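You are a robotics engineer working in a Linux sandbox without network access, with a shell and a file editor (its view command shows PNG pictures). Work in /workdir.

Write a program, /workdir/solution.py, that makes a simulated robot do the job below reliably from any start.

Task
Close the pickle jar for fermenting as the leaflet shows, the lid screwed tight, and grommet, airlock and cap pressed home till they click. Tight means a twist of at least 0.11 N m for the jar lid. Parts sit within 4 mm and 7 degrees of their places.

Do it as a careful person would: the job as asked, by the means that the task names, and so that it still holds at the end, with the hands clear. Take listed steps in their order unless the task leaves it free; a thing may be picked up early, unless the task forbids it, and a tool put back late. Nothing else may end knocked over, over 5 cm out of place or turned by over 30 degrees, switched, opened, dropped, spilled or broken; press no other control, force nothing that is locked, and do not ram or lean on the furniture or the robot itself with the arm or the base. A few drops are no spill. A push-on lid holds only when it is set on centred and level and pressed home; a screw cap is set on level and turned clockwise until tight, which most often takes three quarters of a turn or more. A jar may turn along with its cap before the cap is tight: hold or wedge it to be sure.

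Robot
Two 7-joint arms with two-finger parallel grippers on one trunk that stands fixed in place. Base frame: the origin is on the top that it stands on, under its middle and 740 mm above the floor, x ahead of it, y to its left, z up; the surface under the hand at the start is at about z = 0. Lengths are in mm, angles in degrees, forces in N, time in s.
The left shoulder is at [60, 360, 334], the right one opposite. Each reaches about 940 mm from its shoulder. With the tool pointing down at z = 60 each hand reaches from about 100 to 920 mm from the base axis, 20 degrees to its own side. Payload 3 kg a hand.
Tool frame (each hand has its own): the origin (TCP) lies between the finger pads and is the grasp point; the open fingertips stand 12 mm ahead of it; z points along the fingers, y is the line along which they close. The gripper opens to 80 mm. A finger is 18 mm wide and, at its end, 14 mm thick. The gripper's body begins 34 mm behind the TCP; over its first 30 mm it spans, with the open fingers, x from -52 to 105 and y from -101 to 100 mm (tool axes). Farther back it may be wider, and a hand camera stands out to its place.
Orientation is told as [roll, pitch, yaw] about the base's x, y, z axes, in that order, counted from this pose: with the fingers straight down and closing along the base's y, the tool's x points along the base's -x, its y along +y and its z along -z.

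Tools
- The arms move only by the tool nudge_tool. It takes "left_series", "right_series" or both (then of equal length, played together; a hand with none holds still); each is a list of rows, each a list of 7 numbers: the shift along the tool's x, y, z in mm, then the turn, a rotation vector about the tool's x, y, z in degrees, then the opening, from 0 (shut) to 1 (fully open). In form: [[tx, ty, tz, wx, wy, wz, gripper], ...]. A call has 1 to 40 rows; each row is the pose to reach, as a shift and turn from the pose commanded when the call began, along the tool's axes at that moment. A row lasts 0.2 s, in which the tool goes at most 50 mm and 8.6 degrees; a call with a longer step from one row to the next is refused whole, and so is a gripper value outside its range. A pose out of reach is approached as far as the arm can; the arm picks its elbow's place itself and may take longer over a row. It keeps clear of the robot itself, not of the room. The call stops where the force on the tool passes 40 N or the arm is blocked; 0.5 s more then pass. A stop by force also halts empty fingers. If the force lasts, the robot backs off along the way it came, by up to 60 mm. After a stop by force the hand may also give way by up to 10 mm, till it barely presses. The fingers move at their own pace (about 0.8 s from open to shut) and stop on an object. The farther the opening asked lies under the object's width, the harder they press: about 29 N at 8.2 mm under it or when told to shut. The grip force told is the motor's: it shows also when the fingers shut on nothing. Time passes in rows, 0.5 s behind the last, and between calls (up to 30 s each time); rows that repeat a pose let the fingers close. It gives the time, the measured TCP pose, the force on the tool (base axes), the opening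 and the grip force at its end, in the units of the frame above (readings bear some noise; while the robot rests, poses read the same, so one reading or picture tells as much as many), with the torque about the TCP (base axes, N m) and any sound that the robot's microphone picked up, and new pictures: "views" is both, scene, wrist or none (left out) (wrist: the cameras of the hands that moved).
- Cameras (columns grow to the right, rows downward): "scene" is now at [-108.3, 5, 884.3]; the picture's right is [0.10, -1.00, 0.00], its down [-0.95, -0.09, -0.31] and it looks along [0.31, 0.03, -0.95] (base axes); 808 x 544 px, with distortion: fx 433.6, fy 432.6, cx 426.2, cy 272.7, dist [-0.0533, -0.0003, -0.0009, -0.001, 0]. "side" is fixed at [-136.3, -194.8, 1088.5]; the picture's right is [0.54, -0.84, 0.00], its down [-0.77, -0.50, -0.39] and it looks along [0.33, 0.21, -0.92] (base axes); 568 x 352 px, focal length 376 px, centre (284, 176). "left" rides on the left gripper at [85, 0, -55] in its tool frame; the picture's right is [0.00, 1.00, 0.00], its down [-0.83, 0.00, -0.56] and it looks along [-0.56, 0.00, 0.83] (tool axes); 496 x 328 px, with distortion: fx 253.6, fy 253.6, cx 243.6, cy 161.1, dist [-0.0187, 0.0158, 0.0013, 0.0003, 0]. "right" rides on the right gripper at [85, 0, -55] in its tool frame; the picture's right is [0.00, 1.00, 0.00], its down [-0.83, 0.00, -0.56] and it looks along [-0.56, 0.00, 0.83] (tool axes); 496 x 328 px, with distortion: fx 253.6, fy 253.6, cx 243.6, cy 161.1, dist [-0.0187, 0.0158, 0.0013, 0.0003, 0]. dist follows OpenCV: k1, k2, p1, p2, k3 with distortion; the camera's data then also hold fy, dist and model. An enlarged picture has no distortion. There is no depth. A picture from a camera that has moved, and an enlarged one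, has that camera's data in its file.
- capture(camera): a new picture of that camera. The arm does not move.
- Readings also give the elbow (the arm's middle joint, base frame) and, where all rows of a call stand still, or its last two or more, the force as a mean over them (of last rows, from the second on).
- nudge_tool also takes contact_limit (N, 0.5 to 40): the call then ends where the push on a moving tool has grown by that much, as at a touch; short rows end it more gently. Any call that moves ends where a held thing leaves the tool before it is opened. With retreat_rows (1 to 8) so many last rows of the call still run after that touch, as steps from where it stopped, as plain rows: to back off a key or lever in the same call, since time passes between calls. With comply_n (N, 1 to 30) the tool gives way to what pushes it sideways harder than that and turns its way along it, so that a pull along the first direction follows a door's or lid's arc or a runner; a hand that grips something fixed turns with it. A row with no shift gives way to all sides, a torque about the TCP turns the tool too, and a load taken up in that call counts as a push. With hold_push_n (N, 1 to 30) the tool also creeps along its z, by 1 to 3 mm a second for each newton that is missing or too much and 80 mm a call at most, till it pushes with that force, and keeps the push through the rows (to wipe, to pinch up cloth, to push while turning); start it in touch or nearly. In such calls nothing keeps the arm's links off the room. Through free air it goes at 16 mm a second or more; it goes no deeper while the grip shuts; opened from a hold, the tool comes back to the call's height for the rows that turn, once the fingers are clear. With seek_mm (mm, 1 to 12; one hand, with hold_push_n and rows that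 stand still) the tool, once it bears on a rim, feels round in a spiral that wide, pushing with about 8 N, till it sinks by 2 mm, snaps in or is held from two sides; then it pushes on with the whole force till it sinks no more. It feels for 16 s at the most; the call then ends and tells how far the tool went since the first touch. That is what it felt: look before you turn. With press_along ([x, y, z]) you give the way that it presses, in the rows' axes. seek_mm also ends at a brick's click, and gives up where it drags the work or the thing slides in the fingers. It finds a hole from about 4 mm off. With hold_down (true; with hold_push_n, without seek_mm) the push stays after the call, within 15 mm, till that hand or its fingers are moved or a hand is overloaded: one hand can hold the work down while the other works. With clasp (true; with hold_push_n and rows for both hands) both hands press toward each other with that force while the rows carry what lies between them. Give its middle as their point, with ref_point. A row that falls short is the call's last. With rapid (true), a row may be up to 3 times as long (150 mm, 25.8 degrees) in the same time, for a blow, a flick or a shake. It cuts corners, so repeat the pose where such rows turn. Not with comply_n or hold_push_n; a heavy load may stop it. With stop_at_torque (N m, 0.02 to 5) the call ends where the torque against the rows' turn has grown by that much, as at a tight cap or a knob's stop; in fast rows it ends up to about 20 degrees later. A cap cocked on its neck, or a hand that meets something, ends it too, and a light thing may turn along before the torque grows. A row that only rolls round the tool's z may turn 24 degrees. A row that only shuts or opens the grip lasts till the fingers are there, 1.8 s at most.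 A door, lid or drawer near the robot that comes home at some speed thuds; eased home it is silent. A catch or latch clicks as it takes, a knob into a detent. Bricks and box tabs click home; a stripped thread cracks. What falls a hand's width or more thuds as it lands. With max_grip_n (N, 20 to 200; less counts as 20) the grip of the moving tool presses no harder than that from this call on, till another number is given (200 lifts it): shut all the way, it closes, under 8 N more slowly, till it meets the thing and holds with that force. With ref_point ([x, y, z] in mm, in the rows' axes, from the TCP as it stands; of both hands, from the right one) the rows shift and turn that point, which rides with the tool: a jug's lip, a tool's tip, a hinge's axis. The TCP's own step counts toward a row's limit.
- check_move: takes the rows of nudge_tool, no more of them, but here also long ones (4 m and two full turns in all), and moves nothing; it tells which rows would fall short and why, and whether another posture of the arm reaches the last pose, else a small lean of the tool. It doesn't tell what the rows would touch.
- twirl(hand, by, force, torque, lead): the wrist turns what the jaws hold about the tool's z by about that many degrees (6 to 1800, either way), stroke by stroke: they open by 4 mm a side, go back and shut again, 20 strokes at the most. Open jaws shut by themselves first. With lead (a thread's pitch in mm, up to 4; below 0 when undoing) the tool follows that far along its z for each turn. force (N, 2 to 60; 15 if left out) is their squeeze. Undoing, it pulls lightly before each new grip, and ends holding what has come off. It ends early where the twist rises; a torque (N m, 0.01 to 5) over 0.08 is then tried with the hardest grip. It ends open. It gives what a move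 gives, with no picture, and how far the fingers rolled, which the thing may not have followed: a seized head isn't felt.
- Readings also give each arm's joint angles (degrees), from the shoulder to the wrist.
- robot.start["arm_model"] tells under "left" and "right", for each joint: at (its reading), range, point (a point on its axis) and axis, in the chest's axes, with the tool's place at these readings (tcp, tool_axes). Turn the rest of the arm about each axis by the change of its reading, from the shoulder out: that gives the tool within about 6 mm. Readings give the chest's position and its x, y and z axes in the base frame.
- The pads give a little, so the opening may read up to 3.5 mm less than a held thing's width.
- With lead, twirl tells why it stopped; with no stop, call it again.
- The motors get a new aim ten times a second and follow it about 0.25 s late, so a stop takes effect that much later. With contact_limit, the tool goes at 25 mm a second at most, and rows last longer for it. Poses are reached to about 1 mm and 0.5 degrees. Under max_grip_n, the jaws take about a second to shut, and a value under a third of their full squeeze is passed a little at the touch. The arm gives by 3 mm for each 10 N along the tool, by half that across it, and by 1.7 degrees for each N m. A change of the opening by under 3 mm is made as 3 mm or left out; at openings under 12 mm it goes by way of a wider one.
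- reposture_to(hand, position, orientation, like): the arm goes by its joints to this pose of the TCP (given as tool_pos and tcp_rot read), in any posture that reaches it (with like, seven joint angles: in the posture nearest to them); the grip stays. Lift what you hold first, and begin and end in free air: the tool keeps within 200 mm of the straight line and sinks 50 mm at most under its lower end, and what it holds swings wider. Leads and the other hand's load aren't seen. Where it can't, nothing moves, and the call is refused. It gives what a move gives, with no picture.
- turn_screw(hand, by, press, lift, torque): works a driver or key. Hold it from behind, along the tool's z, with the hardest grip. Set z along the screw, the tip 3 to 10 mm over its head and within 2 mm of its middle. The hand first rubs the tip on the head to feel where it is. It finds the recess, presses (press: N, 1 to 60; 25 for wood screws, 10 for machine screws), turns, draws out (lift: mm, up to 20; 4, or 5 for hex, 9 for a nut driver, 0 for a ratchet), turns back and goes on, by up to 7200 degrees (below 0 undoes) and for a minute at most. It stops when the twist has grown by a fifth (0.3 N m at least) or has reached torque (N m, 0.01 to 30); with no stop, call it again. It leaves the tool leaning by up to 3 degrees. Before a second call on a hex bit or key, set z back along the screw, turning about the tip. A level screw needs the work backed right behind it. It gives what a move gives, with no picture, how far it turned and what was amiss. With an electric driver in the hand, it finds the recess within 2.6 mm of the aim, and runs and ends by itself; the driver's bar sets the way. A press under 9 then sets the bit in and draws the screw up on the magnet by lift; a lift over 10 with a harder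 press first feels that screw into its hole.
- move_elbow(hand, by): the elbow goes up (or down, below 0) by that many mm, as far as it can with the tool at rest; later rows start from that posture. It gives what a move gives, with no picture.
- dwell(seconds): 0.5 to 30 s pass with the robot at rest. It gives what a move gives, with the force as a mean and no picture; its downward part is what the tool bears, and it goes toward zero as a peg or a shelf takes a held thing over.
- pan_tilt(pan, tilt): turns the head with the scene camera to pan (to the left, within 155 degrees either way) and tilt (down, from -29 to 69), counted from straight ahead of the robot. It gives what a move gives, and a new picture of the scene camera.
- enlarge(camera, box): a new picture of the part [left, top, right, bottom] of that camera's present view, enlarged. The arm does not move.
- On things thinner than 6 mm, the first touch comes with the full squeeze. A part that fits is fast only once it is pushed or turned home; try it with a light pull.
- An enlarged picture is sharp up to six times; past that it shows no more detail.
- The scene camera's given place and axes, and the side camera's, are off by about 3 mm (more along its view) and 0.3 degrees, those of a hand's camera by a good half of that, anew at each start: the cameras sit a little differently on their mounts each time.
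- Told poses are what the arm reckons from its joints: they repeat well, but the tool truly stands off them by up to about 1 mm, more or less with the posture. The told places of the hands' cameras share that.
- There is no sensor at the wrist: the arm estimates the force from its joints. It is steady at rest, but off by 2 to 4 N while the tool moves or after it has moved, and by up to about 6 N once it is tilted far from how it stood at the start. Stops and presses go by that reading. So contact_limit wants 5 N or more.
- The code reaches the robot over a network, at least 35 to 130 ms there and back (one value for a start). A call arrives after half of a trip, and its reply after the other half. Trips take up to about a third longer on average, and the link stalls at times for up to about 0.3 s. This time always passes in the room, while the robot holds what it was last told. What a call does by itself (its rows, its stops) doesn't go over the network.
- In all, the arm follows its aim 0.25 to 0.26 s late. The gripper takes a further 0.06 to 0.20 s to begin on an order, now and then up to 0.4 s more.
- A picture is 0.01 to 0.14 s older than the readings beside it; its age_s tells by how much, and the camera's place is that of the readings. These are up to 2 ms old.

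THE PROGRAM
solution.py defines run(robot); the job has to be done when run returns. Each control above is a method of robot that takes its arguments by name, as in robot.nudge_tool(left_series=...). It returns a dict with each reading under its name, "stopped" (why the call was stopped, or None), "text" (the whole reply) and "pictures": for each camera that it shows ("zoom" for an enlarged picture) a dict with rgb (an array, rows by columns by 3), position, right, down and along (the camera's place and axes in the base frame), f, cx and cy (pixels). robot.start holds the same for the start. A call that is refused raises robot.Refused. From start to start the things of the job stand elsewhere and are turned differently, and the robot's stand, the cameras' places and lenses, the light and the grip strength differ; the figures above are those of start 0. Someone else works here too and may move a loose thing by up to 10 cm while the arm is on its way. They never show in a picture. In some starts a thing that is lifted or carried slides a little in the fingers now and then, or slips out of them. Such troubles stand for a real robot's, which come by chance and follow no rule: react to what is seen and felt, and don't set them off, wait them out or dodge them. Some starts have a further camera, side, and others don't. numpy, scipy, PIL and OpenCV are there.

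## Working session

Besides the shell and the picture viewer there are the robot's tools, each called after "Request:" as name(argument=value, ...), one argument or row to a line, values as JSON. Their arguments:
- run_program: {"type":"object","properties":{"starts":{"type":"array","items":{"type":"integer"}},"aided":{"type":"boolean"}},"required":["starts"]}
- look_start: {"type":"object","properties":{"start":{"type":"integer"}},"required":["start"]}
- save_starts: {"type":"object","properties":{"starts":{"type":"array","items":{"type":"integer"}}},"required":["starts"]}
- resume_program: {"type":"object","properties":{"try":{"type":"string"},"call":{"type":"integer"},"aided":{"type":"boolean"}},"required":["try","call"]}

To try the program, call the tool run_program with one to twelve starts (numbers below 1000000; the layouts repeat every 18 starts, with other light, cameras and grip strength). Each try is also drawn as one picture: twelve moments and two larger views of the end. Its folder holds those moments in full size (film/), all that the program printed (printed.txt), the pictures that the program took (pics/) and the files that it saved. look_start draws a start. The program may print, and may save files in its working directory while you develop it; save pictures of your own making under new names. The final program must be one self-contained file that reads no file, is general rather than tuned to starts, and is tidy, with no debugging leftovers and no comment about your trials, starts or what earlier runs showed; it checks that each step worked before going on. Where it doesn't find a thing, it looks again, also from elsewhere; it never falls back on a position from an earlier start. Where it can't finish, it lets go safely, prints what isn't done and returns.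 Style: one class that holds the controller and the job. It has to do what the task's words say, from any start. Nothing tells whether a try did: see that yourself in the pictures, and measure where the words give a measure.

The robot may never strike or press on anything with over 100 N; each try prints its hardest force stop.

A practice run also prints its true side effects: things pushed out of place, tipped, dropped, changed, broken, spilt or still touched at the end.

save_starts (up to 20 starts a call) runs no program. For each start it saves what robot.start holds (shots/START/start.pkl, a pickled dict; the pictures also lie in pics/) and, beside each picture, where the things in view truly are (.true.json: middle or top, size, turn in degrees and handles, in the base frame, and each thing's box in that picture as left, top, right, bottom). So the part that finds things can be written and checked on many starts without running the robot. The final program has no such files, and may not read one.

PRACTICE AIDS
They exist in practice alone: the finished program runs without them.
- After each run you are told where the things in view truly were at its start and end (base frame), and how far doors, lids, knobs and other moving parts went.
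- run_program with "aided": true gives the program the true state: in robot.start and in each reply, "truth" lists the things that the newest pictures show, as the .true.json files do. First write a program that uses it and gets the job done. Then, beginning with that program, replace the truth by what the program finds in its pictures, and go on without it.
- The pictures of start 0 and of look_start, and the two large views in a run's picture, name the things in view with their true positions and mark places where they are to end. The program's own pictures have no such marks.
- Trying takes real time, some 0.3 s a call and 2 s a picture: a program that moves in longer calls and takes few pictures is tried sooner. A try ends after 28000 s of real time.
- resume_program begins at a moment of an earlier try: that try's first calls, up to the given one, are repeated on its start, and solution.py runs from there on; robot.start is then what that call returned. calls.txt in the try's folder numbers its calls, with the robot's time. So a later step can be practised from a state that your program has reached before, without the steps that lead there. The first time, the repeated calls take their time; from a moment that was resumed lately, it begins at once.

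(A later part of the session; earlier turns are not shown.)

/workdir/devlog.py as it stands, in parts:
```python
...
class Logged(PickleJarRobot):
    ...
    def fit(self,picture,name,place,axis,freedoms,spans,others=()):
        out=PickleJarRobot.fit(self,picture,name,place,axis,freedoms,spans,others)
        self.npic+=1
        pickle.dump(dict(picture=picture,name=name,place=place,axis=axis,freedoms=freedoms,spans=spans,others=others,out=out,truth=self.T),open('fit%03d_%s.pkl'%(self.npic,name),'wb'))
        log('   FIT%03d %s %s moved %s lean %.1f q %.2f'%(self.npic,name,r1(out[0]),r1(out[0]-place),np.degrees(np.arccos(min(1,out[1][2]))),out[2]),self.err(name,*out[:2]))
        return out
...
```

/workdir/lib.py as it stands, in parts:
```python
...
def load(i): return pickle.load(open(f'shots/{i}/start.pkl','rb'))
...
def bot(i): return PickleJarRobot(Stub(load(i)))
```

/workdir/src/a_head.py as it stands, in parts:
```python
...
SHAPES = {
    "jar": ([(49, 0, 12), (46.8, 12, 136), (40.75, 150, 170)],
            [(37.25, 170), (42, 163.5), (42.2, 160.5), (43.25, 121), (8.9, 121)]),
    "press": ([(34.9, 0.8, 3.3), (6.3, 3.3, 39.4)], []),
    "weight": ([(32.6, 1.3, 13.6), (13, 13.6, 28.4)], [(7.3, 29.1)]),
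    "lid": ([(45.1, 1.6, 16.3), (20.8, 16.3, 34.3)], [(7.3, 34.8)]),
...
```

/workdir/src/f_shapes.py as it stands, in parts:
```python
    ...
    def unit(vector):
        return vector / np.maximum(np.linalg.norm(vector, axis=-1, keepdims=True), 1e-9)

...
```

```bash
cd /workdir && cat src/g_survey.py
```

```text
    # ------------------------------------------------------------------ finding things

    def view(self, picture):
        """Adds to a picture the depth at which the robot shows in it and its colours relative to the table's wood."""
        balls = [self.mast] + [np.c_[self.bulk(hand, self.joints(hand))[0], self.balls[:, 3]] for hand in HANDS]
        for hand in HANDS:
            place, axes = self.pose(hand)
            fingers = self.finger_balls(self.reading[hand + "_width"])
            balls.append(np.c_[place + fingers[:, :3] @ axes.T, fingers[:, 3] + 4])
        balls = np.vstack(balls)
        pixels, depths = self.project(picture, balls[:, :3])
        slant = np.linalg.norm(balls[:, :3] - picture["position"], axis=1) / np.maximum(depths, 1)
        cover = np.full(picture["rgb"].shape[:2], 1e4, np.float32)
        for i in np.argsort(-depths):
            if depths[i] > 1.5 * balls[i, 3] + 40 and slant[i] < 1.8:
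                radius = (balls[i, 3] + 2) * picture["f"] / depths[i] * np.sqrt(slant[i])
                cv2.circle(cover, tuple(pixels[i].astype(int).tolist()), int(radius) + 1, float(depths[i]), -1)
        red, green, blue = np.moveaxis(np.log(picture["rgb"].astype(np.float32) + 6), -1, 0)
        view = dict(picture, cover=cover, colour=np.dstack([red - green, blue - green, green]))
        table = np.c_[self.lattice((270, 520), 15) + [230, 0]] @ np.eye(3)[:2]
        colours = self.sample(view["colour"], self.project(view, table)[0])
        woody = self.in_sight(view, table) & (np.abs(colours[:, :2] - WOOD) < WOOD_SPREAD).all(axis=1)
        if woody.sum() < 60:
            return None
        view["colour"] -= np.median(colours[woody], axis=0)
        return view

    def in_sight(self, view, points):
        """Which points lie in the picture and are not hidden by the robot."""
        pixels, depths = self.project(view, points)
        return (depths > 50) & (self.sample(view["cover"], pixels) > depths)

    def cover(self, view, points):
        """Marks the part of a view that a convex thing with these points on it takes up."""
        pixels, depths = self.project(view, points)
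        near = depths > 0.55 * np.linalg.norm(points - view["position"], axis=1)
        if near.sum() > 2:
            cv2.fillConvexPoly(view["cover"], cv2.convexHull(pixels[near].astype(np.int32)), 0)

    def cover_thing(self, view, name, place, axis):
        turn = np.radians(np.arange(0, 360, 20))
        rim = np.c_[np.cos(turn), np.sin(turn)] @ np.linalg.svd(axis[None])[2][1:]
        self.cover(view, np.vstack([place + height * axis + (radius + 3) * rim
                                    for radius, *ends in SHAPES[name][0] for height in np.linspace(*ends, 4)]))

    def cover_leaflet(self, view):
        if self.leaflet is not None:
            x, y, heading = self.leaflet
            along, across = self.lattice((1, 1), 0.0625).T
            faces = np.c_[along / 2, across / 2, 1 - np.abs(across)] * LEAFLET
            self.cover(view, Rotation.from_euler("z", heading, degrees=True).apply(faces) + [x, y, 0])

    @staticmethod
    def likeness(colours, name):
        """How surely, from 0 to 1, each colour is that of the named thing rather than of wood or anything else."""
        own, wood = (np.exp(-0.5 * (((colours - mean) / spread) ** 2).sum(-1))
                     for mean, spread in (COLOURS[name], COLOURS["wood"]))
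        return (own / (own + (name != "wood") * wood + 0.05)).astype(np.float32)

    def layer(self, view, name, ground, height):
        """On a level grid at this height: where the view sees, and where it sees the thing's colour and wood."""
        points = ground + height * UP
        seen = self.in_sight(view, points).astype(np.float32)
        colours = self.sample(view["colour"], self.project(view, points)[0])
        own = np.max([self.likeness(colours, part) for part in [name] + self.done[:3] * (name == "jar")], axis=0)
        return np.dstack([seen, seen * own, seen * self.likeness(colours, "wood")])

    @staticmethod
    def ground(middle, spans, step):
        """A grid of points on the table."""
        x, y = (centre + np.arange(-span, span + 1, step) for centre, span in zip(middle, spans))
        return np.dstack(np.meshgrid(x, y, [0.0], indexing="ij")).reshape(len(x), len(y), 3)

    @staticmethod
    def average(image, mask):
        return cv2.filter2D(image, -1, (mask / mask.sum()).astype(np.float32), borderType=cv2.BORDER_CONSTANT)

    def search(self, views, name, middle=TABLE_MIDDLE, spans=TABLE_SPANS):
        """Where the views best show a patch of a thing's colour and size with wood round it, and how well."""
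        radius, heights = SLICES[name]
        step = 2.5 if radius < 20 else 4.0
        ground = self.ground(middle, spans, step)
        distance = np.linalg.norm(self.ground((0, 0), [step * ((radius + 18) // step)] * 2, step), axis=-1)
        total, weight = 0, 0.25
        for view in views:
            layers = np.array([self.layer(view, name, ground, height) for height in heights])
            layers = np.dstack([layers[..., :2].min(axis=0), layers[..., 0].min(axis=0) * layers[..., 2].max(axis=0)])
            inside = self.average(layers, distance < radius - 1)
            ring = self.average(layers, (distance > radius + 4) & (distance < radius + 16))
            sight = inside[..., 0] ** 2 * np.clip(ring[..., 0], 0, 1) ** 0.5
            inside, ring = (part / (part[..., :1] + 0.01) for part in (inside, ring))
            total = total + sight * (inside[..., 1] - ring[..., 1]) * (0.25 + 0.75 * ring[..., 2])
            weight = weight + sight
        score = total / weight
        self.dbg = (ground, score)
        best = np.unravel_index(score.argmax(), score.shape)
        return ground[best] + FOOT_HEIGHTS.get(name, 0) * UP, score[best]

    def search_leaflet(self, views):
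        """The place and heading at which the folded leaflet best agrees with the views, and how well."""
        ground, local = self.ground(TABLE_MIDDLE, np.add(TABLE_SPANS, 200), 10), self.ground((0, 0), (270, 270), 10)
        shares = np.array([0.02, 0.3, 0.6, 0.85])
        layers = np.array([[self.layer(view, "leaflet", ground, share * LEAFLET[2]) for view in views] for share in shares])
        paper = (layers[..., 1] - 2 * layers[..., 2]).sum(axis=1) / (layers[..., 0].sum(axis=1) + 0.5)
        wood = layers[0, ..., 2].max(axis=0)
        found = (-np.inf, None)
        for heading in range(0, 180, 4):
            along, across = np.moveaxis(np.abs(Rotation.from_euler("z", -heading, degrees=True).apply(
                local.reshape(-1, 3)).reshape(local.shape)[..., :2]) - np.divide(LEAFLET[:2], 2), -1, 0)
            score = np.mean([self.average(level, np.maximum(along, across + share * LEAFLET[1] / 2) < 0)
                             for share, level in zip(shares, paper)], axis=0)
            score = score + self.average(wood, np.abs(np.maximum(along, across) - 20) < 15)
            best = np.unravel_index(score.argmax(), score.shape)
            found = max(found, (score[best], (*ground[best][:2], heading)))
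        return found[1], found[0]

    def picture(self, camera):
        picture = self.call("capture", camera=camera)["pictures"][camera]
        return self.mounted(camera, picture) if camera in HANDS else picture

    def look(self, cameras):
        """New views of these cameras, as far as they show the table, with a held part covered."""
        views = [view for view in map(self.view, map(self.picture, cameras)) if view is not None]
        for view in views if self.held else ():
            self.cover_thing(view, *self.held_part())
        return views

    def covered(self, views, names):
        """Copies of the views with the leaflet and these things covered."""
        views = [dict(view, cover=view["cover"].copy()) for view in views]
        for view in views:
            self.cover_leaflet(view)
            for name in names:
                self.cover_thing(view, name, *self.things[name])
        return views

    def fixed_cameras(self):
        return [camera for camera in self.robot.start["pictures"] if camera not in HANDS]

    def look_from(self, spot):
        """Points a hand's camera straight down from a spot high above the table and gives its view."""
        hands = [self.held[0]] if self.held else HANDS
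        turns = [(self.rotation(0, CAMERA_PITCH, yaw), abs(yaw) / 20) for yaw in (0, -15, 15, -60, 60, 180)]
        offset = self.mounts[hands[0]]["position"]
        plan = self.approach(self.plan(hands, [(spot - axes @ offset, axes, cost, 0 * UP) for axes, cost in turns]))
        return self.look([plan["hand"]]) if plan else []

    def survey(self, wanted):
        """Looks over the table, from further places if need be, till the wanted things are found."""
        self.views = self.look_from(np.array(LOOKOUTS[0], float))
        for spot in LOOKOUTS[1:]:
            self.views += self.look_from(np.array(spot, float)) + self.look(self.fixed_cameras())
            if self.leaflet is None:
                leaflet, score = self.search_leaflet(self.views)
                self.leaflet = leaflet if score > 0.7 else None
            found = self.find_things()
            missing = [name for name in wanted if name not in found]
            if not missing:
                return
        raise Trouble("not found: " + ", ".join(missing))

    def loose(self):
        """The jar and the parts that stand about, the largest first."""
        return [name for name in SLICES if name not in self.done and not (self.held and self.held[1] == name)]

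    def find_things(self):
        """Searches the survey's views for the jar and the loose parts and gives those that show."""
        found = []
        for name in self.loose():
            area = (self.things["grommet"][0][:2], (75, 75)) if name == "airlock" and not self.done and "grommet" in found else ()
            place, score = self.search(self.covered(self.views, found + self.done * (name != "jar")), name, *area)
            if score > (JAR_SIGHTED if name == "jar" else SIGHTED):
                self.note(name, place)
                found.append(name)
        if {"grommet", "airlock"} <= set(found) and not self.done:
            self.things["block"] = ((self.things["grommet"][0] + self.things["airlock"][0]) / 2 * [1, 1, 0], UP)
        return found

    def note(self, name, place, axis=UP):
        """Notes where a thing stands, and with it those that it stands together with."""
        stack = ["jar"] + self.done
        company = ["block"] if name == "airlock" else stack if name in stack and name != "press" else []
        if name in self.things:
            shift = (place - self.things[name][0]) * [1, 1, 0]
            self.things.update({other: (self.things[other][0] + shift, UP) for other in company if other in self.things})
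        self.things[name] = (place, axis)

    def glance(self, hand):
        """Looks whether the things in a hand's view are still in their places, and tells if one has been moved."""
        views, moved = self.look([hand]), False
        for name in self.loose() if views else ():
            was = self.things[name][0]
            others = [other for other in self.loose() + self.done * (name != "jar") if other != name]
            place, score = self.search(self.covered(views, others), name, was[:2], (125, 125))
            if (score > (JAR_SIGHTED if name == "jar" else SIGHTED) + 0.08 and np.linalg.norm((place - was)[:2]) > 22
                    and self.in_sight(self.covered(views, others)[0], was + SLICES[name][1][-1] * UP)):
                self.note(name, place)
                moved = True
        return moved

    def close_up(self, hand, name, place, axis, margin):
        """An enlarged picture of a thing from a hand's camera."""
        camera = self.mounted(hand, self.robot.start["pictures"][hand])
        size = np.array(camera["rgb"].shape[1::-1])
        radius, height = self.extent(name)
        ends = place + np.outer([max(height - 90, 0), height], axis)
        pixels, depths = self.project(camera, ends)
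        reach = ((radius + margin) * camera["f"] / np.maximum(depths, 30))[:, None] * 1.1
        low, high = (np.clip(corner, 0, size) for corner in ((pixels - reach).min(axis=0), (pixels + reach).max(axis=0)))
        if (high - low).min() < 12:
            raise Trouble(f"the {name} is out of the {hand} camera's view")
        return self.mounted(hand, self.call("enlarge", camera=hand, box=np.r_[low, high].astype(int).tolist())["pictures"]["zoom"])

    def pinpoint(self, hand, name, span, rise=0.0):
        """Measures a standing thing's place in a close-up and gives it, with how well the outline fits."""
        place, axis = self.things[name]
        others = [self.held_part()] if self.held else []
        others += [(other, *self.things[other]) for other in self.done if other != name]
        freedoms, spans = (np.r_[SLIDE, RAISE], (span, span, rise)) if rise else (SLIDE, (span, span))
        picture = self.close_up(hand, name, place, axis, span + 3)
        place, _, quality = self.fit(picture, name, place, axis, freedoms, spans, others)
        return place, quality

    def held_part(self):
        """The name, place and axis of the part in the hand."""
        hand, name, offset, axis = self.held
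        place, axes = self.pose(hand)
        return name, place + axes @ offset, axes @ axis

    def check_held(self):
        hand, name = self.held[:2]
        if abs(self.reading[hand + "_width"] - PARTS[name].width) > 7:
            self.held = None
            raise Trouble(f"the {name} is not in the {hand} hand")

    def measure_held(self):
        """Measures in a close-up how the held part sits between the fingers."""
        self.check_held()
        hand = self.held[0]
        name, place, axis = self.held_part()
        tool, axes = self.pose(hand)
        picture = self.close_up(hand, name, place, axis, 10)
        swing = axes[:, 1] / max(self.extent(name)[0], self.extent(name)[1] / 2)
        freedoms, spans = [np.r_[axes[:, 0], 0, 0, 0], np.r_[axes[:, 2], 0, 0, 0], np.r_[0, 0, 0, swing]], (7, 7, 5)
        if name == "grommet":
            # Squeezed flat between black pads, it shows too little for more than how far it has slid down.
            picture["right"] = picture["right"] * min((self.reading[hand + "_width"] + 2) / (2 * self.extent(name)[0]), 1)
            freedoms, spans = RAISE, (4,)
        place, axis, quality = self.fit(picture, name, place, axis, freedoms, spans)
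        if quality < FITS and name != "grommet":
            raise Trouble(f"the {name} does not sit in the {hand} hand as it should")
        self.held = (hand, name, (place - tool) @ axes, axis @ axes)
```

```bash
cd /workdir && cat src/h_job.py; cat t_show.py t_stats.py lib.py
```

```text
    # ------------------------------------------------------------------ taking and setting down

    def jar_hands(self):
        """The hands that can work straight above the jar."""
        place = self.things["jar"][0] + (PARTS["press"].seat + PARTS["press"].grasp) * UP
        options = [(place, self.rotation(0, 0, yaw), 0, 150 * UP) for yaw in range(-180, 180, 30)]
        return [hand for hand in HANDS if self.plan([hand], options, ignore=["jar"] + self.done)]

    def grasps(self, name, place, tilts, offsets):
        """Poses of the tool from which a part that stands at this place can be gripped."""
        options = []
        for tilt in tilts:
            height = PARTS[name].grasp + 12 * (np.cos(np.radians(tilt)) - 1) + 9 * np.sin(np.radians(abs(tilt)))
            for yaw in range(-180, 180, 10):
                axes = self.rotation(0, tilt, yaw)
                ahead = self.unit(axes[:, 2] * [1, 1, 0])
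                options += [(place + height * UP - offset * ahead, axes, abs(tilt) / 10 + offset, 35 * (UP - axes[:, 2]))
                            for offset in offsets]
        return options

    @staticmethod
    def beside(name):
        """The things that the hand has to come close to when it takes this part."""
        return (name, "block") if name in FOOT_HEIGHTS else (name,)

    def reach_for(self, name):
        """Brings a hand above a part, as upright as there is room for, and gives its plan."""
        handy = self.jar_hands()
        for least_room in (5, 0):
            for tier in GRASP_TIERS:
                for hands in (handy, [hand for hand in HANDS if hand not in handy]):
                    plans = self.plan(hands, self.grasps(name, self.things[name][0], *tier), PARTS[name].opening,
                                      self.beside(name))
                    plan = self.approach([plan for plan in plans if plan["room"] > least_room])
                    if plan:
                        return plan
        raise Trouble(f"no hand can reach the {name}")

    def hover_over(self, name):
        """Brings the open fingers just above a part that two looks show at rest; gives the hand and where to grip."""
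        for _ in range(5):
            plan, expected = self.reach_for(name), self.things[name][0]
            hand, axes = plan["hand"], plan["axes"]
            self.grip(hand, PARTS[name].opening)
            if self.glance(hand):
                continue
            self.descend(hand, plan["hover"], axes)
            if self.glance(hand):
                continue
            found, quality = self.pinpoint(hand, name, 20)
            place = plan["place"] + found - expected
            if quality > FITS:
                self.note(name, found)
                if (self.hand_gap(place[None], axes[None], PARTS[name].opening, self.beside(name))[0] <= 0
                        or not self.reachable(hand, [place + LIFT * UP, place], axes)):
                    continue
                self.descend(hand, place + LIFT * UP, axes, within=0.8)
                again, quality = self.pinpoint(hand, name, 5)
                if quality > FITS and np.linalg.norm(again - found) < 2.5:
                    return hand, place + (again - found) / 2, axes
                self.move(hand, plan["hover"], axes)
            if not self.glance(hand) and quality <= FITS:
                break
        raise Trouble(f"the {name} does not stand where it was seen")

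    def pick_up(self, name):
        hand, place, axes = self.hover_over(name)
        stopped = self.glide(hand, place, axes, pace=5, contact_limit=8)
        if self.pose(hand)[0][2] > place[2] + 3:
            raise Trouble(f"the fingers met something above the {name}: {stopped}")
        self.grip(hand, 0, PARTS[name].squeeze)
        foot, axis = self.things[name]
        tool, axes = self.pose(hand)
        self.held = (hand, name, (foot - tool) @ axes * [1, 0, 1], self.unit(axis @ axes * [1, 0, 1]))
        self.check_held()
        del self.things[name]
        self.move(hand, tool + LIFT * UP, axes, pace=8)
        self.measure_held()

    def upright(self, axes):
        """The tool's axes, turned as little as will set the held part upright."""
        return Rotation.align_vectors([UP], [axes @ self.held[3]])[0].as_matrix() @ axes

    def carry_to(self, foot, lift, ignore=(), wrist_spare=0.0):
        """Carries the held part, upright, till its foot is so far above this place; tells whether it got there."""
        hand, name, offset, _ = self.held
        turns = [self.upright(self.rotation(0, 0, yaw)) for yaw in range(-180, 180, 15)]
        options = [(foot - axes @ offset, axes, 0, lift * UP) for axes in turns]
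        opening = PARTS[name].opening
        plan = self.approach(self.plan([hand], options, opening, ignore, wrist_spare)
                             or self.plan([hand], options, opening, ignore))
        if plan and not self.glance(hand):
            self.descend(hand, plan["hover"], plan["axes"])
            return True
        return False

    def bring_foot(self, foot, within):
        """Sets the held part upright with its foot at this place."""
        hand, _, offset, _ = self.held
        axes = self.upright(self.pose(hand)[1])
        self.move(hand, foot - axes @ offset, axes, pace=5, within=within, contact_limit=8)

    def lower(self, height, force=6.0):
        """Lowers the held part till its foot is at this height or it touches, and gives the height that it is at."""
        hand = self.held[0]
        place, axes = self.pose(hand)
        self.glide(hand, place + (height - self.held_part()[1][2]) * UP, axes, pace=2, contact_limit=force)
        self.check_held()
        return self.held_part()[1][2]

    def push(self, hand):
        """How hard the hand presses downward."""
        return self.reading[hand + "_force"][2]

    def let_go(self, hand, clear=LIFT):
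        """Takes the load off what the hand holds, opens the fingers a little and lifts them clear."""
        place, axes = self.pose(hand)
        if self.push(hand) > 7:
            self.glide(hand, place + ARM_GIVE * (self.push(hand) - 4) * UP, axes, pace=3)
        self.grip(hand, self.reading[hand + "_width"] + (16 if self.held[1] == "grommet" else 10))
        self.held = None
        self.move(hand, place + clear * UP, axes, pace=12)

    def free_spots(self, near):
        """Places on the bare table with room all round, the closest first."""
        ground = self.ground(TABLE_MIDDLE, TABLE_SPANS, 20)
        wood = np.max([self.layer(view, "wood", ground, 0)[..., 2] for view in self.views], axis=0)
        spots = ground[self.average(wood, np.ones((7, 7))) > 0.85]
        spots = spots[self.fixed_gap(spots[:, None] + 20 * UP, np.zeros(1), ()) > 100]
        return spots[np.argsort(np.linalg.norm(spots - near, axis=1) + np.abs(spots[:, 1]))]

    def set_down(self):
        """Stands the held part on a free spot where a hand that reaches the jar can take it from straight above."""
        hand, name = self.held[:2]
        handy = self.jar_hands()
        for spot in self.free_spots(self.things["jar"][0])[:60:4]:
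            plans = self.plan(handy, self.grasps(name, spot, *GRASP_TIERS[0]), PARTS[name].opening)
            if plans and plans[0]["room"] > 12 and self.carry_to(spot, 70):
                self.measure_held()
                self.bring_foot(spot + 8 * UP, 2)
                self.lower(-2)
                self.things[name] = (self.held_part()[1] * [1, 1, 0], UP)
                self.let_go(hand, 45)
                return
        raise Trouble(f"there is no free spot for the {name}")

    def held_squarely(self):
        """Whether the held part can go onto the jar as it is gripped."""
        hand, name, offset, axis = self.held
        aside = np.linalg.norm(np.cross(offset, axis))
        return hand in self.jar_hands() and (name in FOOT_HEIGHTS or axis[2] < -np.cos(np.radians(8)) and aside < 4)

    # ------------------------------------------------------------------ mounting

    def stack_top(self):
        return max(self.things[name][0][2] + self.extent(name)[1] for name in ["jar"] + self.done)

    def seat(self, name):
        return np.r_[self.things[PARTS[name].base][0][:2], PARTS[name].seat]

    def sight(self, hand, name, span):
        """Measures anew where a thing of the jar's stack stands."""
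        place, quality = self.pinpoint(hand, name, span)
        if quality < FITS:
            raise Trouble(f"the {name} does not stand where it was seen")
        self.note(name, place)

    def line_up(self):
        """Carries the held part to the jar and lines it up, by sight, just above what it goes onto."""
        hand, name = self.held[:2]
        base, top = PARTS[name].base, self.stack_top()
        for _ in range(3):
            if self.carry_to(self.seat(name), top + 55 - PARTS[name].seat, ["jar"] + self.done, 85 * (name == "lid")):
                break
        else:
            raise Trouble(f"the {name} cannot be brought to the jar")
        self.measure_held()
        self.sight(hand, "lid" if "lid" in self.done else "jar", 22)
        for height, within in ((top + 30, 2), (top + 14, 1)):
            self.bring_foot(np.r_[self.seat(name)[:2], height], within)
            self.sight(hand, base, 9 if base == "press" else 4)
        self.measure_held()
        self.bring_foot(np.r_[self.seat(name)[:2], top + 3], 0.5)

    def clicks(self):
        """How many push fits have been heard to snap home and not to pop out again."""
        heard = " ".join(self.sounds)
        return heard.count("snap") - heard.count("pop")

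    def press_home(self, hand, name, limit):
        """Presses down step by step till the push fits up to this one have clicked or the force is at its limit."""
        for _ in range(16):
            if self.clicks() > PUSH_FITS.index(name) or self.push(hand) > limit - 2:
                break
            place, axes = self.pose(hand)
            self.glide(hand, place - np.clip(ARM_GIVE * (limit - self.push(hand)), 1, 2.5) * UP, axes, pace=1)

    def roll_range(self, hand):
        """How far the tool can roll anticlockwise and clockwise where it is."""
        place, axes = self.pose(hand)
        other = self.joints(self.other(hand))
        reach = []
        for sense in (-1, 1):
            joints, angle = self.joints(hand)[None], 0
            while angle < STROKE:
                turned = axes @ Rotation.from_euler("z", sense * (angle + 10), degrees=True).as_matrix()
                joints, reached = self.follow(hand, joints, place[None], turned[None], 3)
                if not reached[0] or self.clearance(hand, joints, other, ["jar"] + self.done)[0] < 6:
                    break
                angle += 10
            reach.append(angle)
        return reach

    def twist(self, hand, angle, torque):
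        """Turns the gripped lid clockwise while pressing on it; gives how far it turned and whether it resisted."""
        axes = self.pose(hand)[1]
        rolls = np.r_[np.zeros(5), np.linspace(0, angle, int(np.ceil(abs(angle) / 4.3)) + 1)[1:]]
        stopped = self.play(hand, np.outer(rolls, np.eye(6)[5]), hold_push_n=STROKE_PUSH, stop_at_torque=torque)
        return Rotation.from_matrix(axes.T @ self.pose(hand)[1]).as_rotvec(degrees=True)[2], bool(stopped)

    def screw_lid(self, hand):
        """Screws the lid on stroke by stroke, pressing so that the jar stays, till it is down and resists twice."""
        home = self.pose(hand)[1]
        back, ahead = self.roll_range(hand)
        ahead = min(ahead, max(STROKE / 2, STROKE - back))
        back = min(back, STROKE - ahead)
        start = home @ Rotation.from_euler("z", -back, degrees=True).as_matrix()
        angle, resisted = ahead, False
        for _ in range(int(1300 / max(back + ahead, 60))):
            turned, stopped = self.twist(hand, angle, TIGHT_TORQUE * (1.3 if resisted else 1))
            self.things["lid"] = (np.r_[self.seat("lid")[:2], self.held_part()[1][2]], UP)
            self.let_go(hand)
            tight = resisted and stopped and turned < 20
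            self.move(hand, self.pose(hand)[0], home if tight else start)
            place, quality = self.pinpoint(hand, "lid", 5, rise=4)
            self.things["lid"] = (place, UP)
            if tight and place[2] < PARTS["lid"].seat + 2.5:
                return
            angle, resisted = back + ahead, stopped
            tool = np.r_[place[:2], max(place[2], PARTS["lid"].seat) + PARTS["lid"].grasp + 1.5]
            self.move(hand, tool + 12 * UP, start, within=0.8)
            self.glide(hand, tool, start, pace=5, contact_limit=8)
            self.grip(hand, 0)
            self.held = (hand, "lid", (place - self.pose(hand)[0]) @ start * [0, 0, 1], -UP)
            self.check_held()
        raise Trouble("the lid does not get tight")

    def insert(self, name):
        """Lines the held part up and lowers it into its place; a push fit is pressed till it clicks."""
        hand, part = self.held[0], PARTS[name]
        self.line_up()
        lowest = self.stack_top() + 16 - part.grasp if name == "bell" else part.seat + LID_THREAD * (name == "lid")
        short = self.lower(lowest - 2) - lowest
        if short > part.leeway:
            raise Trouble(f"the {name} stops {short:.0f} mm above its place")
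        if name in PUSH_FITS:
            self.press_home(hand, name, 30)
            if self.clicks() <= PUSH_FITS.index(name) and self.held_part()[1][2] > part.seat + 4:
                raise Trouble(f"the {name} does not go in")

    def tamp(self, name):
        """Presses on top of the stack with the fingertips till all push fits up to this one have clicked."""
        place = self.seat(name) + (self.extent(name)[1] + 12) * UP
        options = [(place, self.rotation(0, 0, yaw), 0, 50 * UP) for yaw in range(-180, 180, 30)]
        plan = self.approach(self.plan(HANDS, options, ignore=["jar", name] + self.done))
        if not plan:
            raise Trouble(f"no hand can press on the {name}")
        hand, axes = plan["hand"], plan["axes"]
        self.grip(hand, 14 * (name == "airlock"))
        self.descend(hand, plan["hover"], axes)
        found, quality = self.pinpoint(hand, name, 6, rise=6)
        place = found + (self.extent(name)[1] + 12) * UP
        if quality > FITS:
            self.move(hand, place + 6 * UP, axes, pace=5, within=0.6, contact_limit=8)
            self.glide(hand, place - 4 * UP, axes, pace=2, contact_limit=6)
            self.press_home(hand, name, 37)
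            self.move(hand, plan["hover"], axes, pace=12)
        return hand

    def inspect(self, hand, name):
        """Makes sure, in a close-up, that a part sits in its place."""
        self.things[name] = (self.seat(name), UP)
        place, quality = self.pinpoint(hand, name, 5, rise=6)
        if quality < FITS or abs(place[2] - PARTS[name].seat) > 3.5:
            raise Trouble(f"the {name} does not sit in its place")
        if name in PUSH_FITS and self.clicks() <= PUSH_FITS.index(name):
            raise Trouble(f"the {name} has not clicked home")

    def mount(self, name):
        """Takes a part and puts it in its place on the jar."""
        if not self.held:
            self.pick_up(name)
        if not self.held_squarely():
            self.set_down()
            self.pick_up(name)
        hand = self.held[0]
        self.insert(name)
        if name == "lid":
            self.screw_lid(hand)
        else:
            self.things[name] = (self.seat(name), UP)
            self.let_go(hand, 50)
            if name in PUSH_FITS and self.clicks() <= PUSH_FITS.index(name):
                hand = self.tamp(name)
        self.inspect(hand, name)
        self.done.append(name)

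    def recover(self, name):
        """Backs away after a mishap and looks where things are now."""
        if self.held and abs(self.reading[self.held[0] + "_width"] - PARTS[name].width) > 7:
            self.held = None
        for hand in HANDS:
            if not (self.held and self.held[0] == hand) and self.opening[hand] == 0:
                self.grip(hand, self.reading[hand + "_width"] + 10)
            self.rise(hand)
        self.survey(["jar"] if self.held else ["jar", name])

    def run(self):
        """Does the job."""
        for hand in HANDS:
            self.calibrate(hand, self.robot.start["pictures"][hand])
        self.survey(SLICES)
        for name in PARTS:
            for attempt in range(4):
                try:
                    if attempt:
                        self.recover(name)
                    self.mount(name)
                    break
                except Trouble as trouble:
                    reason = trouble
            else:
                raise reason
        for hand in HANDS:
            self.rise(hand)
# usage: t_show.py cols width files... ; draws fit overlays or plain views to v/a.png
from lib import *
from PIL import Image
j=bot(0)
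def draw(f,W):
    d=pickle.load(open(f,'rb'))
    if 'view' in d: im=d['view']['rgb'].copy(); k=W/im.shape[1]; im=cv2.resize(im,None,fx=k,fy=k,interpolation=cv2.INTER_AREA)
    else:
        p=d['picture']; k=W/max(p['rgb'].shape[:2]); im=cv2.resize(p['rgb'],None,fx=k,fy=k,interpolation=cv2.INTER_CUBIC)
        pts,_=j.outline(d['name'],*d['out'][:2],p,d['others'])
        for u,v in j.project(p,pts)[0]*k: cv2.circle(im,(int(u),int(v)),1,(255,0,255),-1)
    cv2.putText(im,f.split('/')[-2][4:]+' '+f.split('/')[-1][:-4],(3,12),0,.45,(255,0,0),1); return im
def sheet(ims,cols):
    H=max(i.shape[0] for i in ims); W=max(i.shape[1] for i in ims); S=np.zeros((H*-(-len(ims)//cols),W*cols,3),np.uint8)
    for n,i in enumerate(ims): S[n//cols*H:n//cols*H+i.shape[0],n%cols*W:n%cols*W+i.shape[1]]=i
    Image.fromarray(S).save('v/a.png')
if __name__=='__main__': sheet([draw(f,int(sys.argv[2])) for f in sys.argv[3:]],int(sys.argv[1]))
import sys,re,glob,numpy as np,collections
S=collections.defaultdict(list)
for f in glob.glob(sys.argv[1]+'/log.txt'):
    ctx=''
    for l in open(f):
        if l.startswith('=='): ctx=l.split()[1:]
        m=re.search(r'FIT(\d+) (\w+) \[(.*?)\] moved \[(.*?)\] lean ([\d.]+) q ([\d.]+) err \[(.*?)\]',l)
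        if m:
            n=m.group(2); e=[float(x) for x in m.group(7).split(',')]
            S[(ctx[0],ctx[1] if len(ctx)>1 and ctx[0]!='screw_lid' else '',n)].append((float(m.group(6)),np.hypot(*e[:2]),e[2],float(m.group(5))))
for k in sorted(S):
    a=np.array(S[k]); print('%-28s n%3d q %.2f %.2f  xy %.1f %.1f  z %.1f..%.1f lean %.1f'%(' '.join(k),len(a),a[:,0].min(),np.median(a[:,0]),np.median(a[:,1]),a[:,1].max(),a[:,2].min(),a[:,2].max(),a[:,3].max()))
import pickle,json,glob,time,sys,re
def build(parts='b_init c_kin d_move e_vision f_shapes g_survey h_job'.split(),extra=''):
    import os
    return open('src/a_head.py').read()+extra+''.join(open(f'src/{p}.py').read() for p in parts if os.path.exists(f'src/{p}.py'))
exec(build())
class Stub:
    def __init__(s,st): s.start=st
def load(i): return pickle.load(open(f'shots/{i}/start.pkl','rb'))
def truth(i):
    T={}
    for k in range(i%18,54,18):
      for f in glob.glob(f'shots/{k}/pics/*.true.json'):
        for t in json.load(open(f))['things']: T[t['name'].split()[-1]]=t
    return T
def bot(i): return PickleJarRobot(Stub(load(i)))
```

```bash
cd /workdir && ls runs/ | tail -20; ls runs/018_start0 | grep -i -E "bell|airlock"; python3 t_show.py 3 420 $(ls runs/018_start0/fit*bell.pkl) && echo ok
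```

```text
016_start4
016_start5
016_start6
016_start7
016_start8
017_start0
017_start13
017_start17
018_start0
018_start1
018_start10
018_start17
018_start2
018_start3
018_start4
018_start5
018_start6
018_start7
018_start8
018_start9
fit068_airlock.pkl
fit069_airlock.pkl
fit070_airlock.pkl
fit072_airlock.pkl
fit076_airlock.pkl
fit077_airlock.pkl
fit080_bell.pkl
fit081_bell.pkl
fit082_bell.pkl
fit084_bell.pkl
fit086_airlock.pkl
fit087_airlock.pkl
fit088_bell.pkl
fit089_bell.pkl
ok
```

View /workdir/start0/pics/000_scene.png

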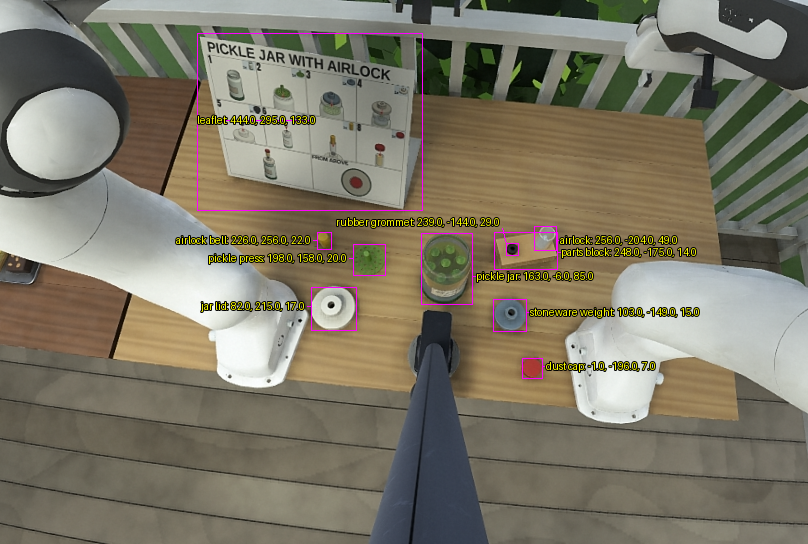

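View /workdir/v/a.png

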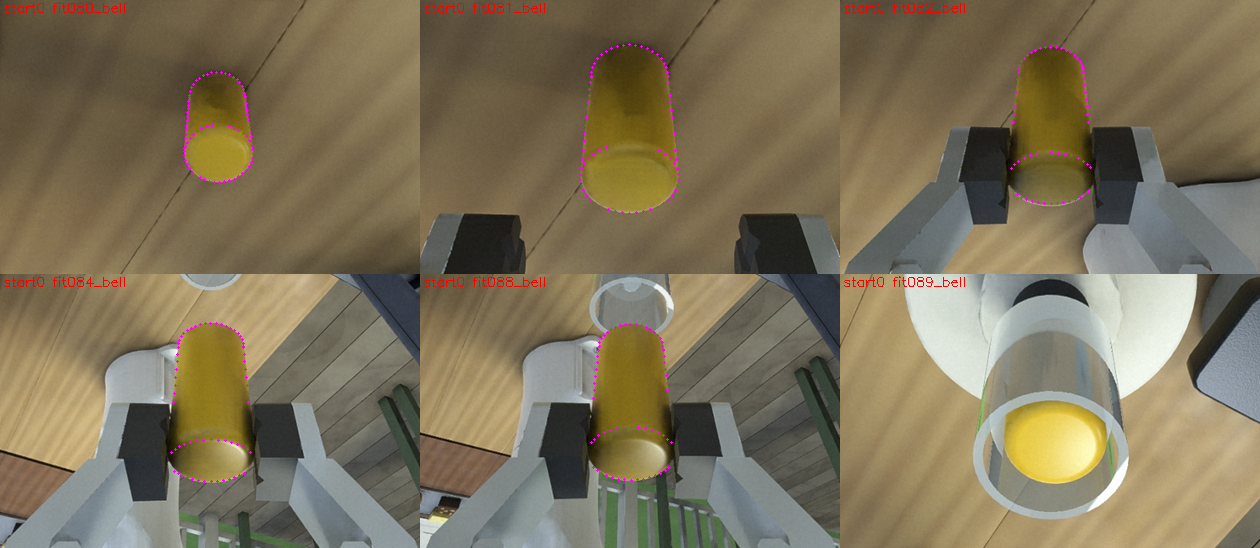

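```bash
cd /workdir && cat t_shape.py | head -40; grep -h "FIT.* bell" runs/018_*/log.txt | cut -c1-150 | head -40; python3 - <<'F'
import pickle
d=pickle.load(open('/workdir/runs/018_start0/fit089_bell.pkl','rb'))
for k,t in d['truth'].items(): print(k,{a:b for a,b in t.items() if a!='name'})
F
```

```text
from t_fit import *
from scipy.optimize import least_squares
GZ=dict(press=40,weight=28,lid=30,grommet=23,airlock=76,bell=46,cap=14)
def heldfree(R,n):
    L=max(j.extent(n)[0],j.extent(n)[1]/2); return [np.r_[R[:,0],0,0,0],np.r_[R[:,2],0,0,0],np.r_[0,0,0,R[:,1]/L],np.r_[R[:,1],0,0,0]]
USE=dict(press=['weight_target','press_after'],weight=['weight_after','lid_target'],lid=['lid_after','grommet_target','grommet_after'],grommet=['grommet_after','airlock_target'],airlock=['airlock_after','bell_target','bell_after','cap_target'],bell=[],cap=[])
def samples(n):
    S=[]
    for tag in [n+'_table']+USE[n]:
        p,T=get(tag); S.append([tag,p,T[n][0],UP,XY,(5,5)])
    p,T=get(n+'_held'); P,R,w=p['hand']; S.append([n+'_held',p,P+R[:,2]*GZ[n],-R[:,2],heldfree(R,n),(3,3,2,1)])
    return S
def refine(n,S):
    # Gauss-Newton on normal distances to nearest edges, shape+poses
    bodies,marks=SHAPES[n]; nb=len(bodies)
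    prim=[(0,i,k) for i in range(nb) for k in (1,2)]+[(1,i,1) for i in range(len(marks))]
    sh=np.r_[np.ravel(bodies),np.ravel(marks)].astype(float); sh0=sh.copy()
    def setsh(v): SHAPES[n]=([tuple(b) for b in v[:3*nb].reshape(-1,3)],[tuple(m) for m in v[3*nb:].reshape(-1,2)])
    E=[j.edges(s[1],1.5) for s in S]
    def tot():
        t=0
        for s,e in zip(S,E):
            pts,tg=j.outline(n,s[2],s[3],s[1]); t+=j.support(s[1],e,pts,tg).mean()
        return t
    for it,st in enumerate([.4,.3,.2,.2,.1,.1]):
        for s in S: s[2],s[3],q=j.fit(s[1],n,s[2],s[3],s[4],s[5] if it==0 else np.minimum(s[5],.6))
        for k in range(len(sh)):
            c=[]
            for d in (0,-1,1):
                v=sh.copy(); v[k]+=d*st; setsh(v); c.append((tot()-.004*abs(v[k]-sh0[k]),d))
            sh[k]+=max(c)[1]*st; setsh(sh)
    print(n,[tuple(np.round(b,1).tolist()) for b in SHAPES[n][0]],[tuple(np.round(b,1).tolist()) for b in SHAPES[n][1]])
if __name__=='__main__':
  ims=[]
  for n in GZ:
    S=samples(n); P0=[s[2] for s in S]; refine(n,S)
    for s,p0 in zip(S,P0):
        pl,ax,q=j.fit(s[1],n,s[2],s[3],s[4],np.minimum(s[5],.6)); R=s[1]['hand'][1]
        txt=f'{s[0]} {((pl-p0)@R).round(1)} t{np.degrees(ax@R[:,0]):.1f} q{q:.2f}'; print('   ',txt)
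        if s is S[-1]: ims.append(draw(s[1],[(n,pl,ax,())],txt))
   FIT080 bell [225.8, 255.4, 0.0] moved [-1.7, -2.1, 0.0] lean 0.0 q 0.64 err [-0.2, -0.6, -0.5] tilt 0
   FIT081 bell [226.4, 255.3, 0.0] moved [0.6, -0.1, 0.0] lean 0.0 q 0.55 err [0.4, -0.7, -0.5] tilt 0
   FIT082 bell [226.0, 255.9, 24.6] moved [-0.3, 0.6, -1.7] lean 0.9 q 0.52 err [-0.3, 0.2, -1.9] tilt 0
   FIT084 bell [160.1, -5.1, 319.5] moved [0.3, -0.6, -0.4] lean 5.4 q 0.60 err [-0.9, 1.7, -2.1] tilt 1
   FIT088 bell [160.1, -5.2, 281.2] moved [-0.2, 0.4, 1.3] lean 7.1 q 0.63 err [-0.6, -0.5, -0.4] tilt 7
   FIT089 bell [160.0, -5.5, 219.0] moved [0.0, 0.0, 0.0] lean 0.0 q 0.00 err [0.0, 0.5, 1.5] tilt 0
   FIT078 bell [257.1, 331.9, 0.0] moved [-0.4, -5.6, 0.0] lean 0.0 q 0.62 err [1.1, -1.1, -0.5] tilt 0
   FIT079 bell [257.9, 330.7, 0.0] moved [0.9, -1.2, 0.0] lean 0.0 q 0.51 err [1.9, -2.3, -0.5] tilt 0
   FIT080 bell [257.5, 331.7, 24.2] moved [-0.3, 0.4, -2.4] lean 2.5 q 0.53 err [-0.1, -0.6, -2.3] tilt 0
   FIT082 bell [145.0, 50.4, 319.5] moved [0.2, -0.4, -0.2] lean 3.4 q 0.62 err [-0.7, 1.5, -2.1] tilt 2
   FIT086 bell [144.4, 49.5, 279.0] moved [0.0, -0.0, -0.2] lean 1.1 q 0.62 err [-0.7, 1.8, -2.5] tilt 6
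   FIT087 bell [144.8, 49.3, 219.0] moved [0.0, 0.0, 0.0] lean 0.0 q 0.00 err [2.8, -4.7, 1.5] tilt 0
   FIT100 bell [175.4, -425.2, 0.0] moved [0.4, 2.3, 0.0] lean 0.0 q 0.75 err [-0.6, -0.2, -0.5] tilt 0
   FIT101 bell [175.0, -424.8, 0.0] moved [-0.4, 0.3, 0.0] lean 0.0 q 0.78 err [-1.0, 0.2, -0.5] tilt 0
   FIT102 bell [171.0, -422.0, 26.4] moved [-4.4, 2.5, 0.4] lean 6.6 q 0.64 err [-1.9, 0.7, -0.2] tilt 1
   FIT104 bell [181.1, -20.0, 69.2] moved [0.2, 0.7, -0.4] lean 0.9 q 0.78 err [-0.1, -2.2, -0.3] tilt 7
   FIT107 bell [181.0, -17.8, 0.0] moved [0.6, 3.2, 0.0] lean 0.0 q 0.64 err [1.0, -0.8, -0.5] tilt 0
   FIT108 bell [181.1, -17.3, 0.0] moved [0.1, 0.5, 0.0] lean 0.0 q 0.56 err [1.1, -0.3, -0.5] tilt 0
   FIT109 bell [181.4, -17.1, 25.6] moved [0.3, 0.5, 0.1] lean 0.9 q 0.58 err [0.5, 0.2, 0.1] tilt 0
   FIT111 bell [116.6, -169.9, 319.3] moved [-0.0, 0.6, -1.1] lean 7.7 q 0.55 err [0.7, -1.7, -0.4] tilt 1
   FIT115 bell [118.1, -171.4, 278.9] moved [0.0, -0.6, 0.3] lean 3.6 q 0.57 err [0.1, -2.0, -0.7] tilt 7
   FIT116 bell [117.6, -169.9, 219.0] moved [0.0, 0.0, 0.0] lean 0.0 q 0.00 err [0.6, 0.1, 1.5] tilt 0
   FIT072 bell [138.6, 247.5, 0.0] moved [-1.4, -2.5, 0.0] lean 0.0 q 0.57 err [0.6, 0.5, -0.5] tilt 0
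   FIT073 bell [139.6, 246.2, 0.0] moved [1.0, -1.4, 0.0] lean 0.0 q 0.49 err [1.6, -0.8, -0.5] tilt 0
   FIT074 bell [141.1, 244.3, 26.7] moved [2.6, -3.1, 0.1] lean 0.8 q 0.59 err [2.9, -2.4, 0.2] tilt 0
   FIT076 bell [380.3, 0.0, 69.5] moved [0.1, -0.6, -0.0] lean 0.9 q 0.61 err [1.2, -3.7, 0.0] tilt 1
   FIT079 bell [378.5, 4.4, 0.0] moved [-1.2, 3.7, 0.0] lean 0.0 q 0.66 err [-0.5, -0.6, -0.5] tilt 0
   FIT080 bell [379.2, 4.1, 0.0] moved [0.7, -0.3, 0.0] lean 0.0 q 0.61 err [0.2, -0.9, -0.5] tilt 0
   FIT081 bell [379.7, 4.3, 24.9] moved [-0.1, 0.1, -0.6] lean 1.1 q 0.52 err [0.9, -1.0, -0.6] tilt 0
   FIT083 bell [226.5, 30.8, 319.1] moved [0.2, -0.4, -1.0] lean 6.5 q 0.60 err [-0.7, 1.0, -1.5] tilt 1
   FIT087 bell [227.6, 30.2, 278.4] moved [-0.1, 0.2, -0.3] lean 1.6 q 0.63 err [-0.8, 1.7, -2.1] tilt 5
   FIT088 bell [227.2, 30.0, 219.0] moved [0.0, 0.0, 0.0] lean 0.0 q 0.00 err [0.2, -0.0, 1.5] tilt 0
   FIT081 bell [198.5, 255.6, 0.0] moved [1.0, -1.9, 0.0] lean 0.0 q 0.64 err [1.5, -0.4, -0.5] tilt 0
   FIT082 bell [198.5, 255.4, 0.0] moved [-0.0, -0.2, 0.0] lean 0.0 q 0.57 err [1.5, -0.6, -0.5] tilt 0
   FIT083 bell [198.5, 255.7, 26.7] moved [0.2, -0.3, 0.4] lean 1.3 q 0.57 err [1.8, -1.7, 0.2] tilt 0
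   FIT085 bell [193.1, 7.2, 318.2] moved [-0.0, 0.0, -1.9] lean 7.8 q 0.59 err [-0.4, 1.7, -1.5] tilt 1
   FIT089 bell [193.9, 6.5, 279.7] moved [-0.2, 0.4, 0.9] lean 5.9 q 0.63 err [0.1, -0.4, -0.9] tilt 6
   FIT090 bell [194.1, 6.1, 219.0] moved [0.0, 0.0, 0.0] lean 0.0 q 0.00 err [1.1, -0.9, 1.5] tilt 0
jar {'centre': [160.0, -4.0, 85.0], 'size': [99.0, 98.0, 170.0], 'yaw': -74.0, 'tilt': 0, 'foot_top_z': [0.0, 170.0]}
press {'centre': [164.0, -4.0, 145.0], 'size': [70.0, 70.0, 40.0], 'yaw': -69.0, 'tilt': 0, 'foot_top_z': [125.0, 165.0]}
weight {'centre': [164.0, -4.0, 142.0], 'size': [66.0, 66.0, 29.0], 'yaw': -24.0, 'tilt': 0, 'foot_top_z': [128.0, 157.0]}
bell {'centre': [160.0, -6.0, 239.0], 'size': [22.0, 22.0, 43.0], 'yaw': -85.0, 'tilt': 0, 'foot_top_z': [217.0, 260.0]}
lid {'centre': [160.0, -4.0, 174.0], 'size': [91.0, 89.0, 34.0], 'yaw': 158.0, 'tilt': 0, 'foot_top_z': [157.0, 191.0]}
grommet {'centre': [160.0, -4.0, 192.0], 'size': [23.0, 22.0, 19.0], 'yaw': 24.0, 'tilt': 0, 'foot_top_z': [182.0, 201.0]}
airlock {'centre': [160.0, -4.0, 222.0], 'size': [32.0, 32.0, 82.0], 'yaw': -75.0, 'tilt': 0, 'foot_top_z': [181.0, 263.0]}
cap {'centre': [-1.0, -196.0, 7.0], 'size': [38.0, 38.0, 13.0], 'yaw': -63.0, 'tilt': 0, 'foot_top_z': [0.0, 13.0]}
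leaflet {'centre': [444.0, 295.0, 133.0], 'size': [420.0, 193.0, 265.0], 'yaw': -97.0, 'tilt': 0, 'foot_top_z': [0.0, 265.0]}
block {'centre': [248.0, -175.0, 14.0], 'size': [120.0, 60.0, 28.0], 'yaw': -74.0, 'tilt': 0, 'foot_top_z': [0.0, 28.0]}
```

```bash
cd /workdir && cat > t_bell.py <<'F'
from lib import *
j=bot(0)
D=[]
for f in sorted(glob.glob('runs/018_*/fit*_bell.pkl')):
    d=pickle.load(open(f,'rb')); t=d['truth']['bell']
    if d['out'][2]>0 and t['tilt']<=2: D.append((f,d,t))
_e=j.edges; C={}
def edges(p,b):
    k=(id(p),round(b,3))
    if k not in C: C[k]=_e(p,b)
    return C[k]
j.edges=edges
def ev(shape):
    SHAPES['bell']=shape; H=[];S=[]
    for f,d,t in D:
        pl,ax,q=j.fit(d['picture'],'bell',d['place'],d['axis'],d['freedoms'],d['spans'],d['others'])
        R=d['picture']['hand'][1]; e=(pl+ax*21.5-t['centre'])
        x=j.unit(R[:,0]*[1,1,0])
        (H if len(d['spans'])==3 else S).append((q,e@x,e[2],np.degrees(ax@x)))
    H,S=np.array(H),np.array(S)
    print(shape,'\n  held',H.mean(0).round(2),H.std(0).round(2),' stand',S.mean(0).round(2),S.std(0).round(2))
for sh in [([(10.8,3.3,42.8)],[]),([(10.8,3.3,41.5)],[(9,43)]),([(10.8,3.3,41)],[(8.8,43)]),([(10.8,2,41.5)],[(9,43)]),([(10.8,3.3,42)],[]),([(11,3.3,41.5)],[]),([(10.6,3.3,42.8)],[])]: ev(sh)
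F
python3 t_bell.py; python3 - <<'F'
import pickle,cv2,numpy as np
from PIL import Image
ims=[cv2.resize(pickle.load(open('/workdir/runs/018_start'+f+'_bell.pkl','rb'))['picture']['rgb'],(620,620)) for f in ('0/fit084','5/fit101')]
Image.fromarray(np.hstack(ims)).save('/workdir/v/a.png')
F
```

```text
([(10.8, 3.3, 42.8)], []) 
  held [ 0.58  0.44 -0.94 -3.01] [0.04 1.99 0.93 3.28]  stand [ 0.61  0.88 -0.5   0.  ] [0.08 0.79 0.   0.  ]
([(10.8, 3.3, 41.5)], [(9, 43)]) 
  held [ 0.52  1.11  1.39 -0.15] [0.05 1.33 1.59 2.64]  stand [ 0.52 -0.12 -0.5   0.  ] [0.05 1.06 0.   0.  ]
([(10.8, 3.3, 41)], [(8.8, 43)]) 
  held [ 0.5   1.95  1.98 -0.53] [0.05 1.35 1.49 2.24]  stand [ 0.5  -0.15 -0.5   0.  ] [0.06 1.11 0.   0.  ]
([(10.8, 2, 41.5)], [(9, 43)]) 
  held [0.52 0.21 0.99 0.51] [0.05 0.97 1.69 2.35]  stand [ 0.54 -0.17 -0.5   0.  ] [0.05 0.86 0.   0.  ]
([(10.8, 3.3, 42)], []) 
  held [ 0.58  1.14  0.19 -2.43] [0.06 1.88 0.97 2.91]  stand [ 0.61  0.64 -0.5   0.  ] [0.08 0.76 0.   0.  ]
([(11, 3.3, 41.5)], []) 
  held [ 0.56  0.77  0.41 -2.04] [0.04 1.54 1.01 3.12]  stand [ 0.61  0.06 -0.5   0.  ] [0.09 1.08 0.   0.  ]
([(10.6, 3.3, 42.8)], []) 
  held [ 0.59  1.59  0.08 -0.4 ] [0.06 1.73 0.98 2.47]  stand [ 0.6   0.99 -0.5   0.  ] [0.06 0.82 0.   0.  ]
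```

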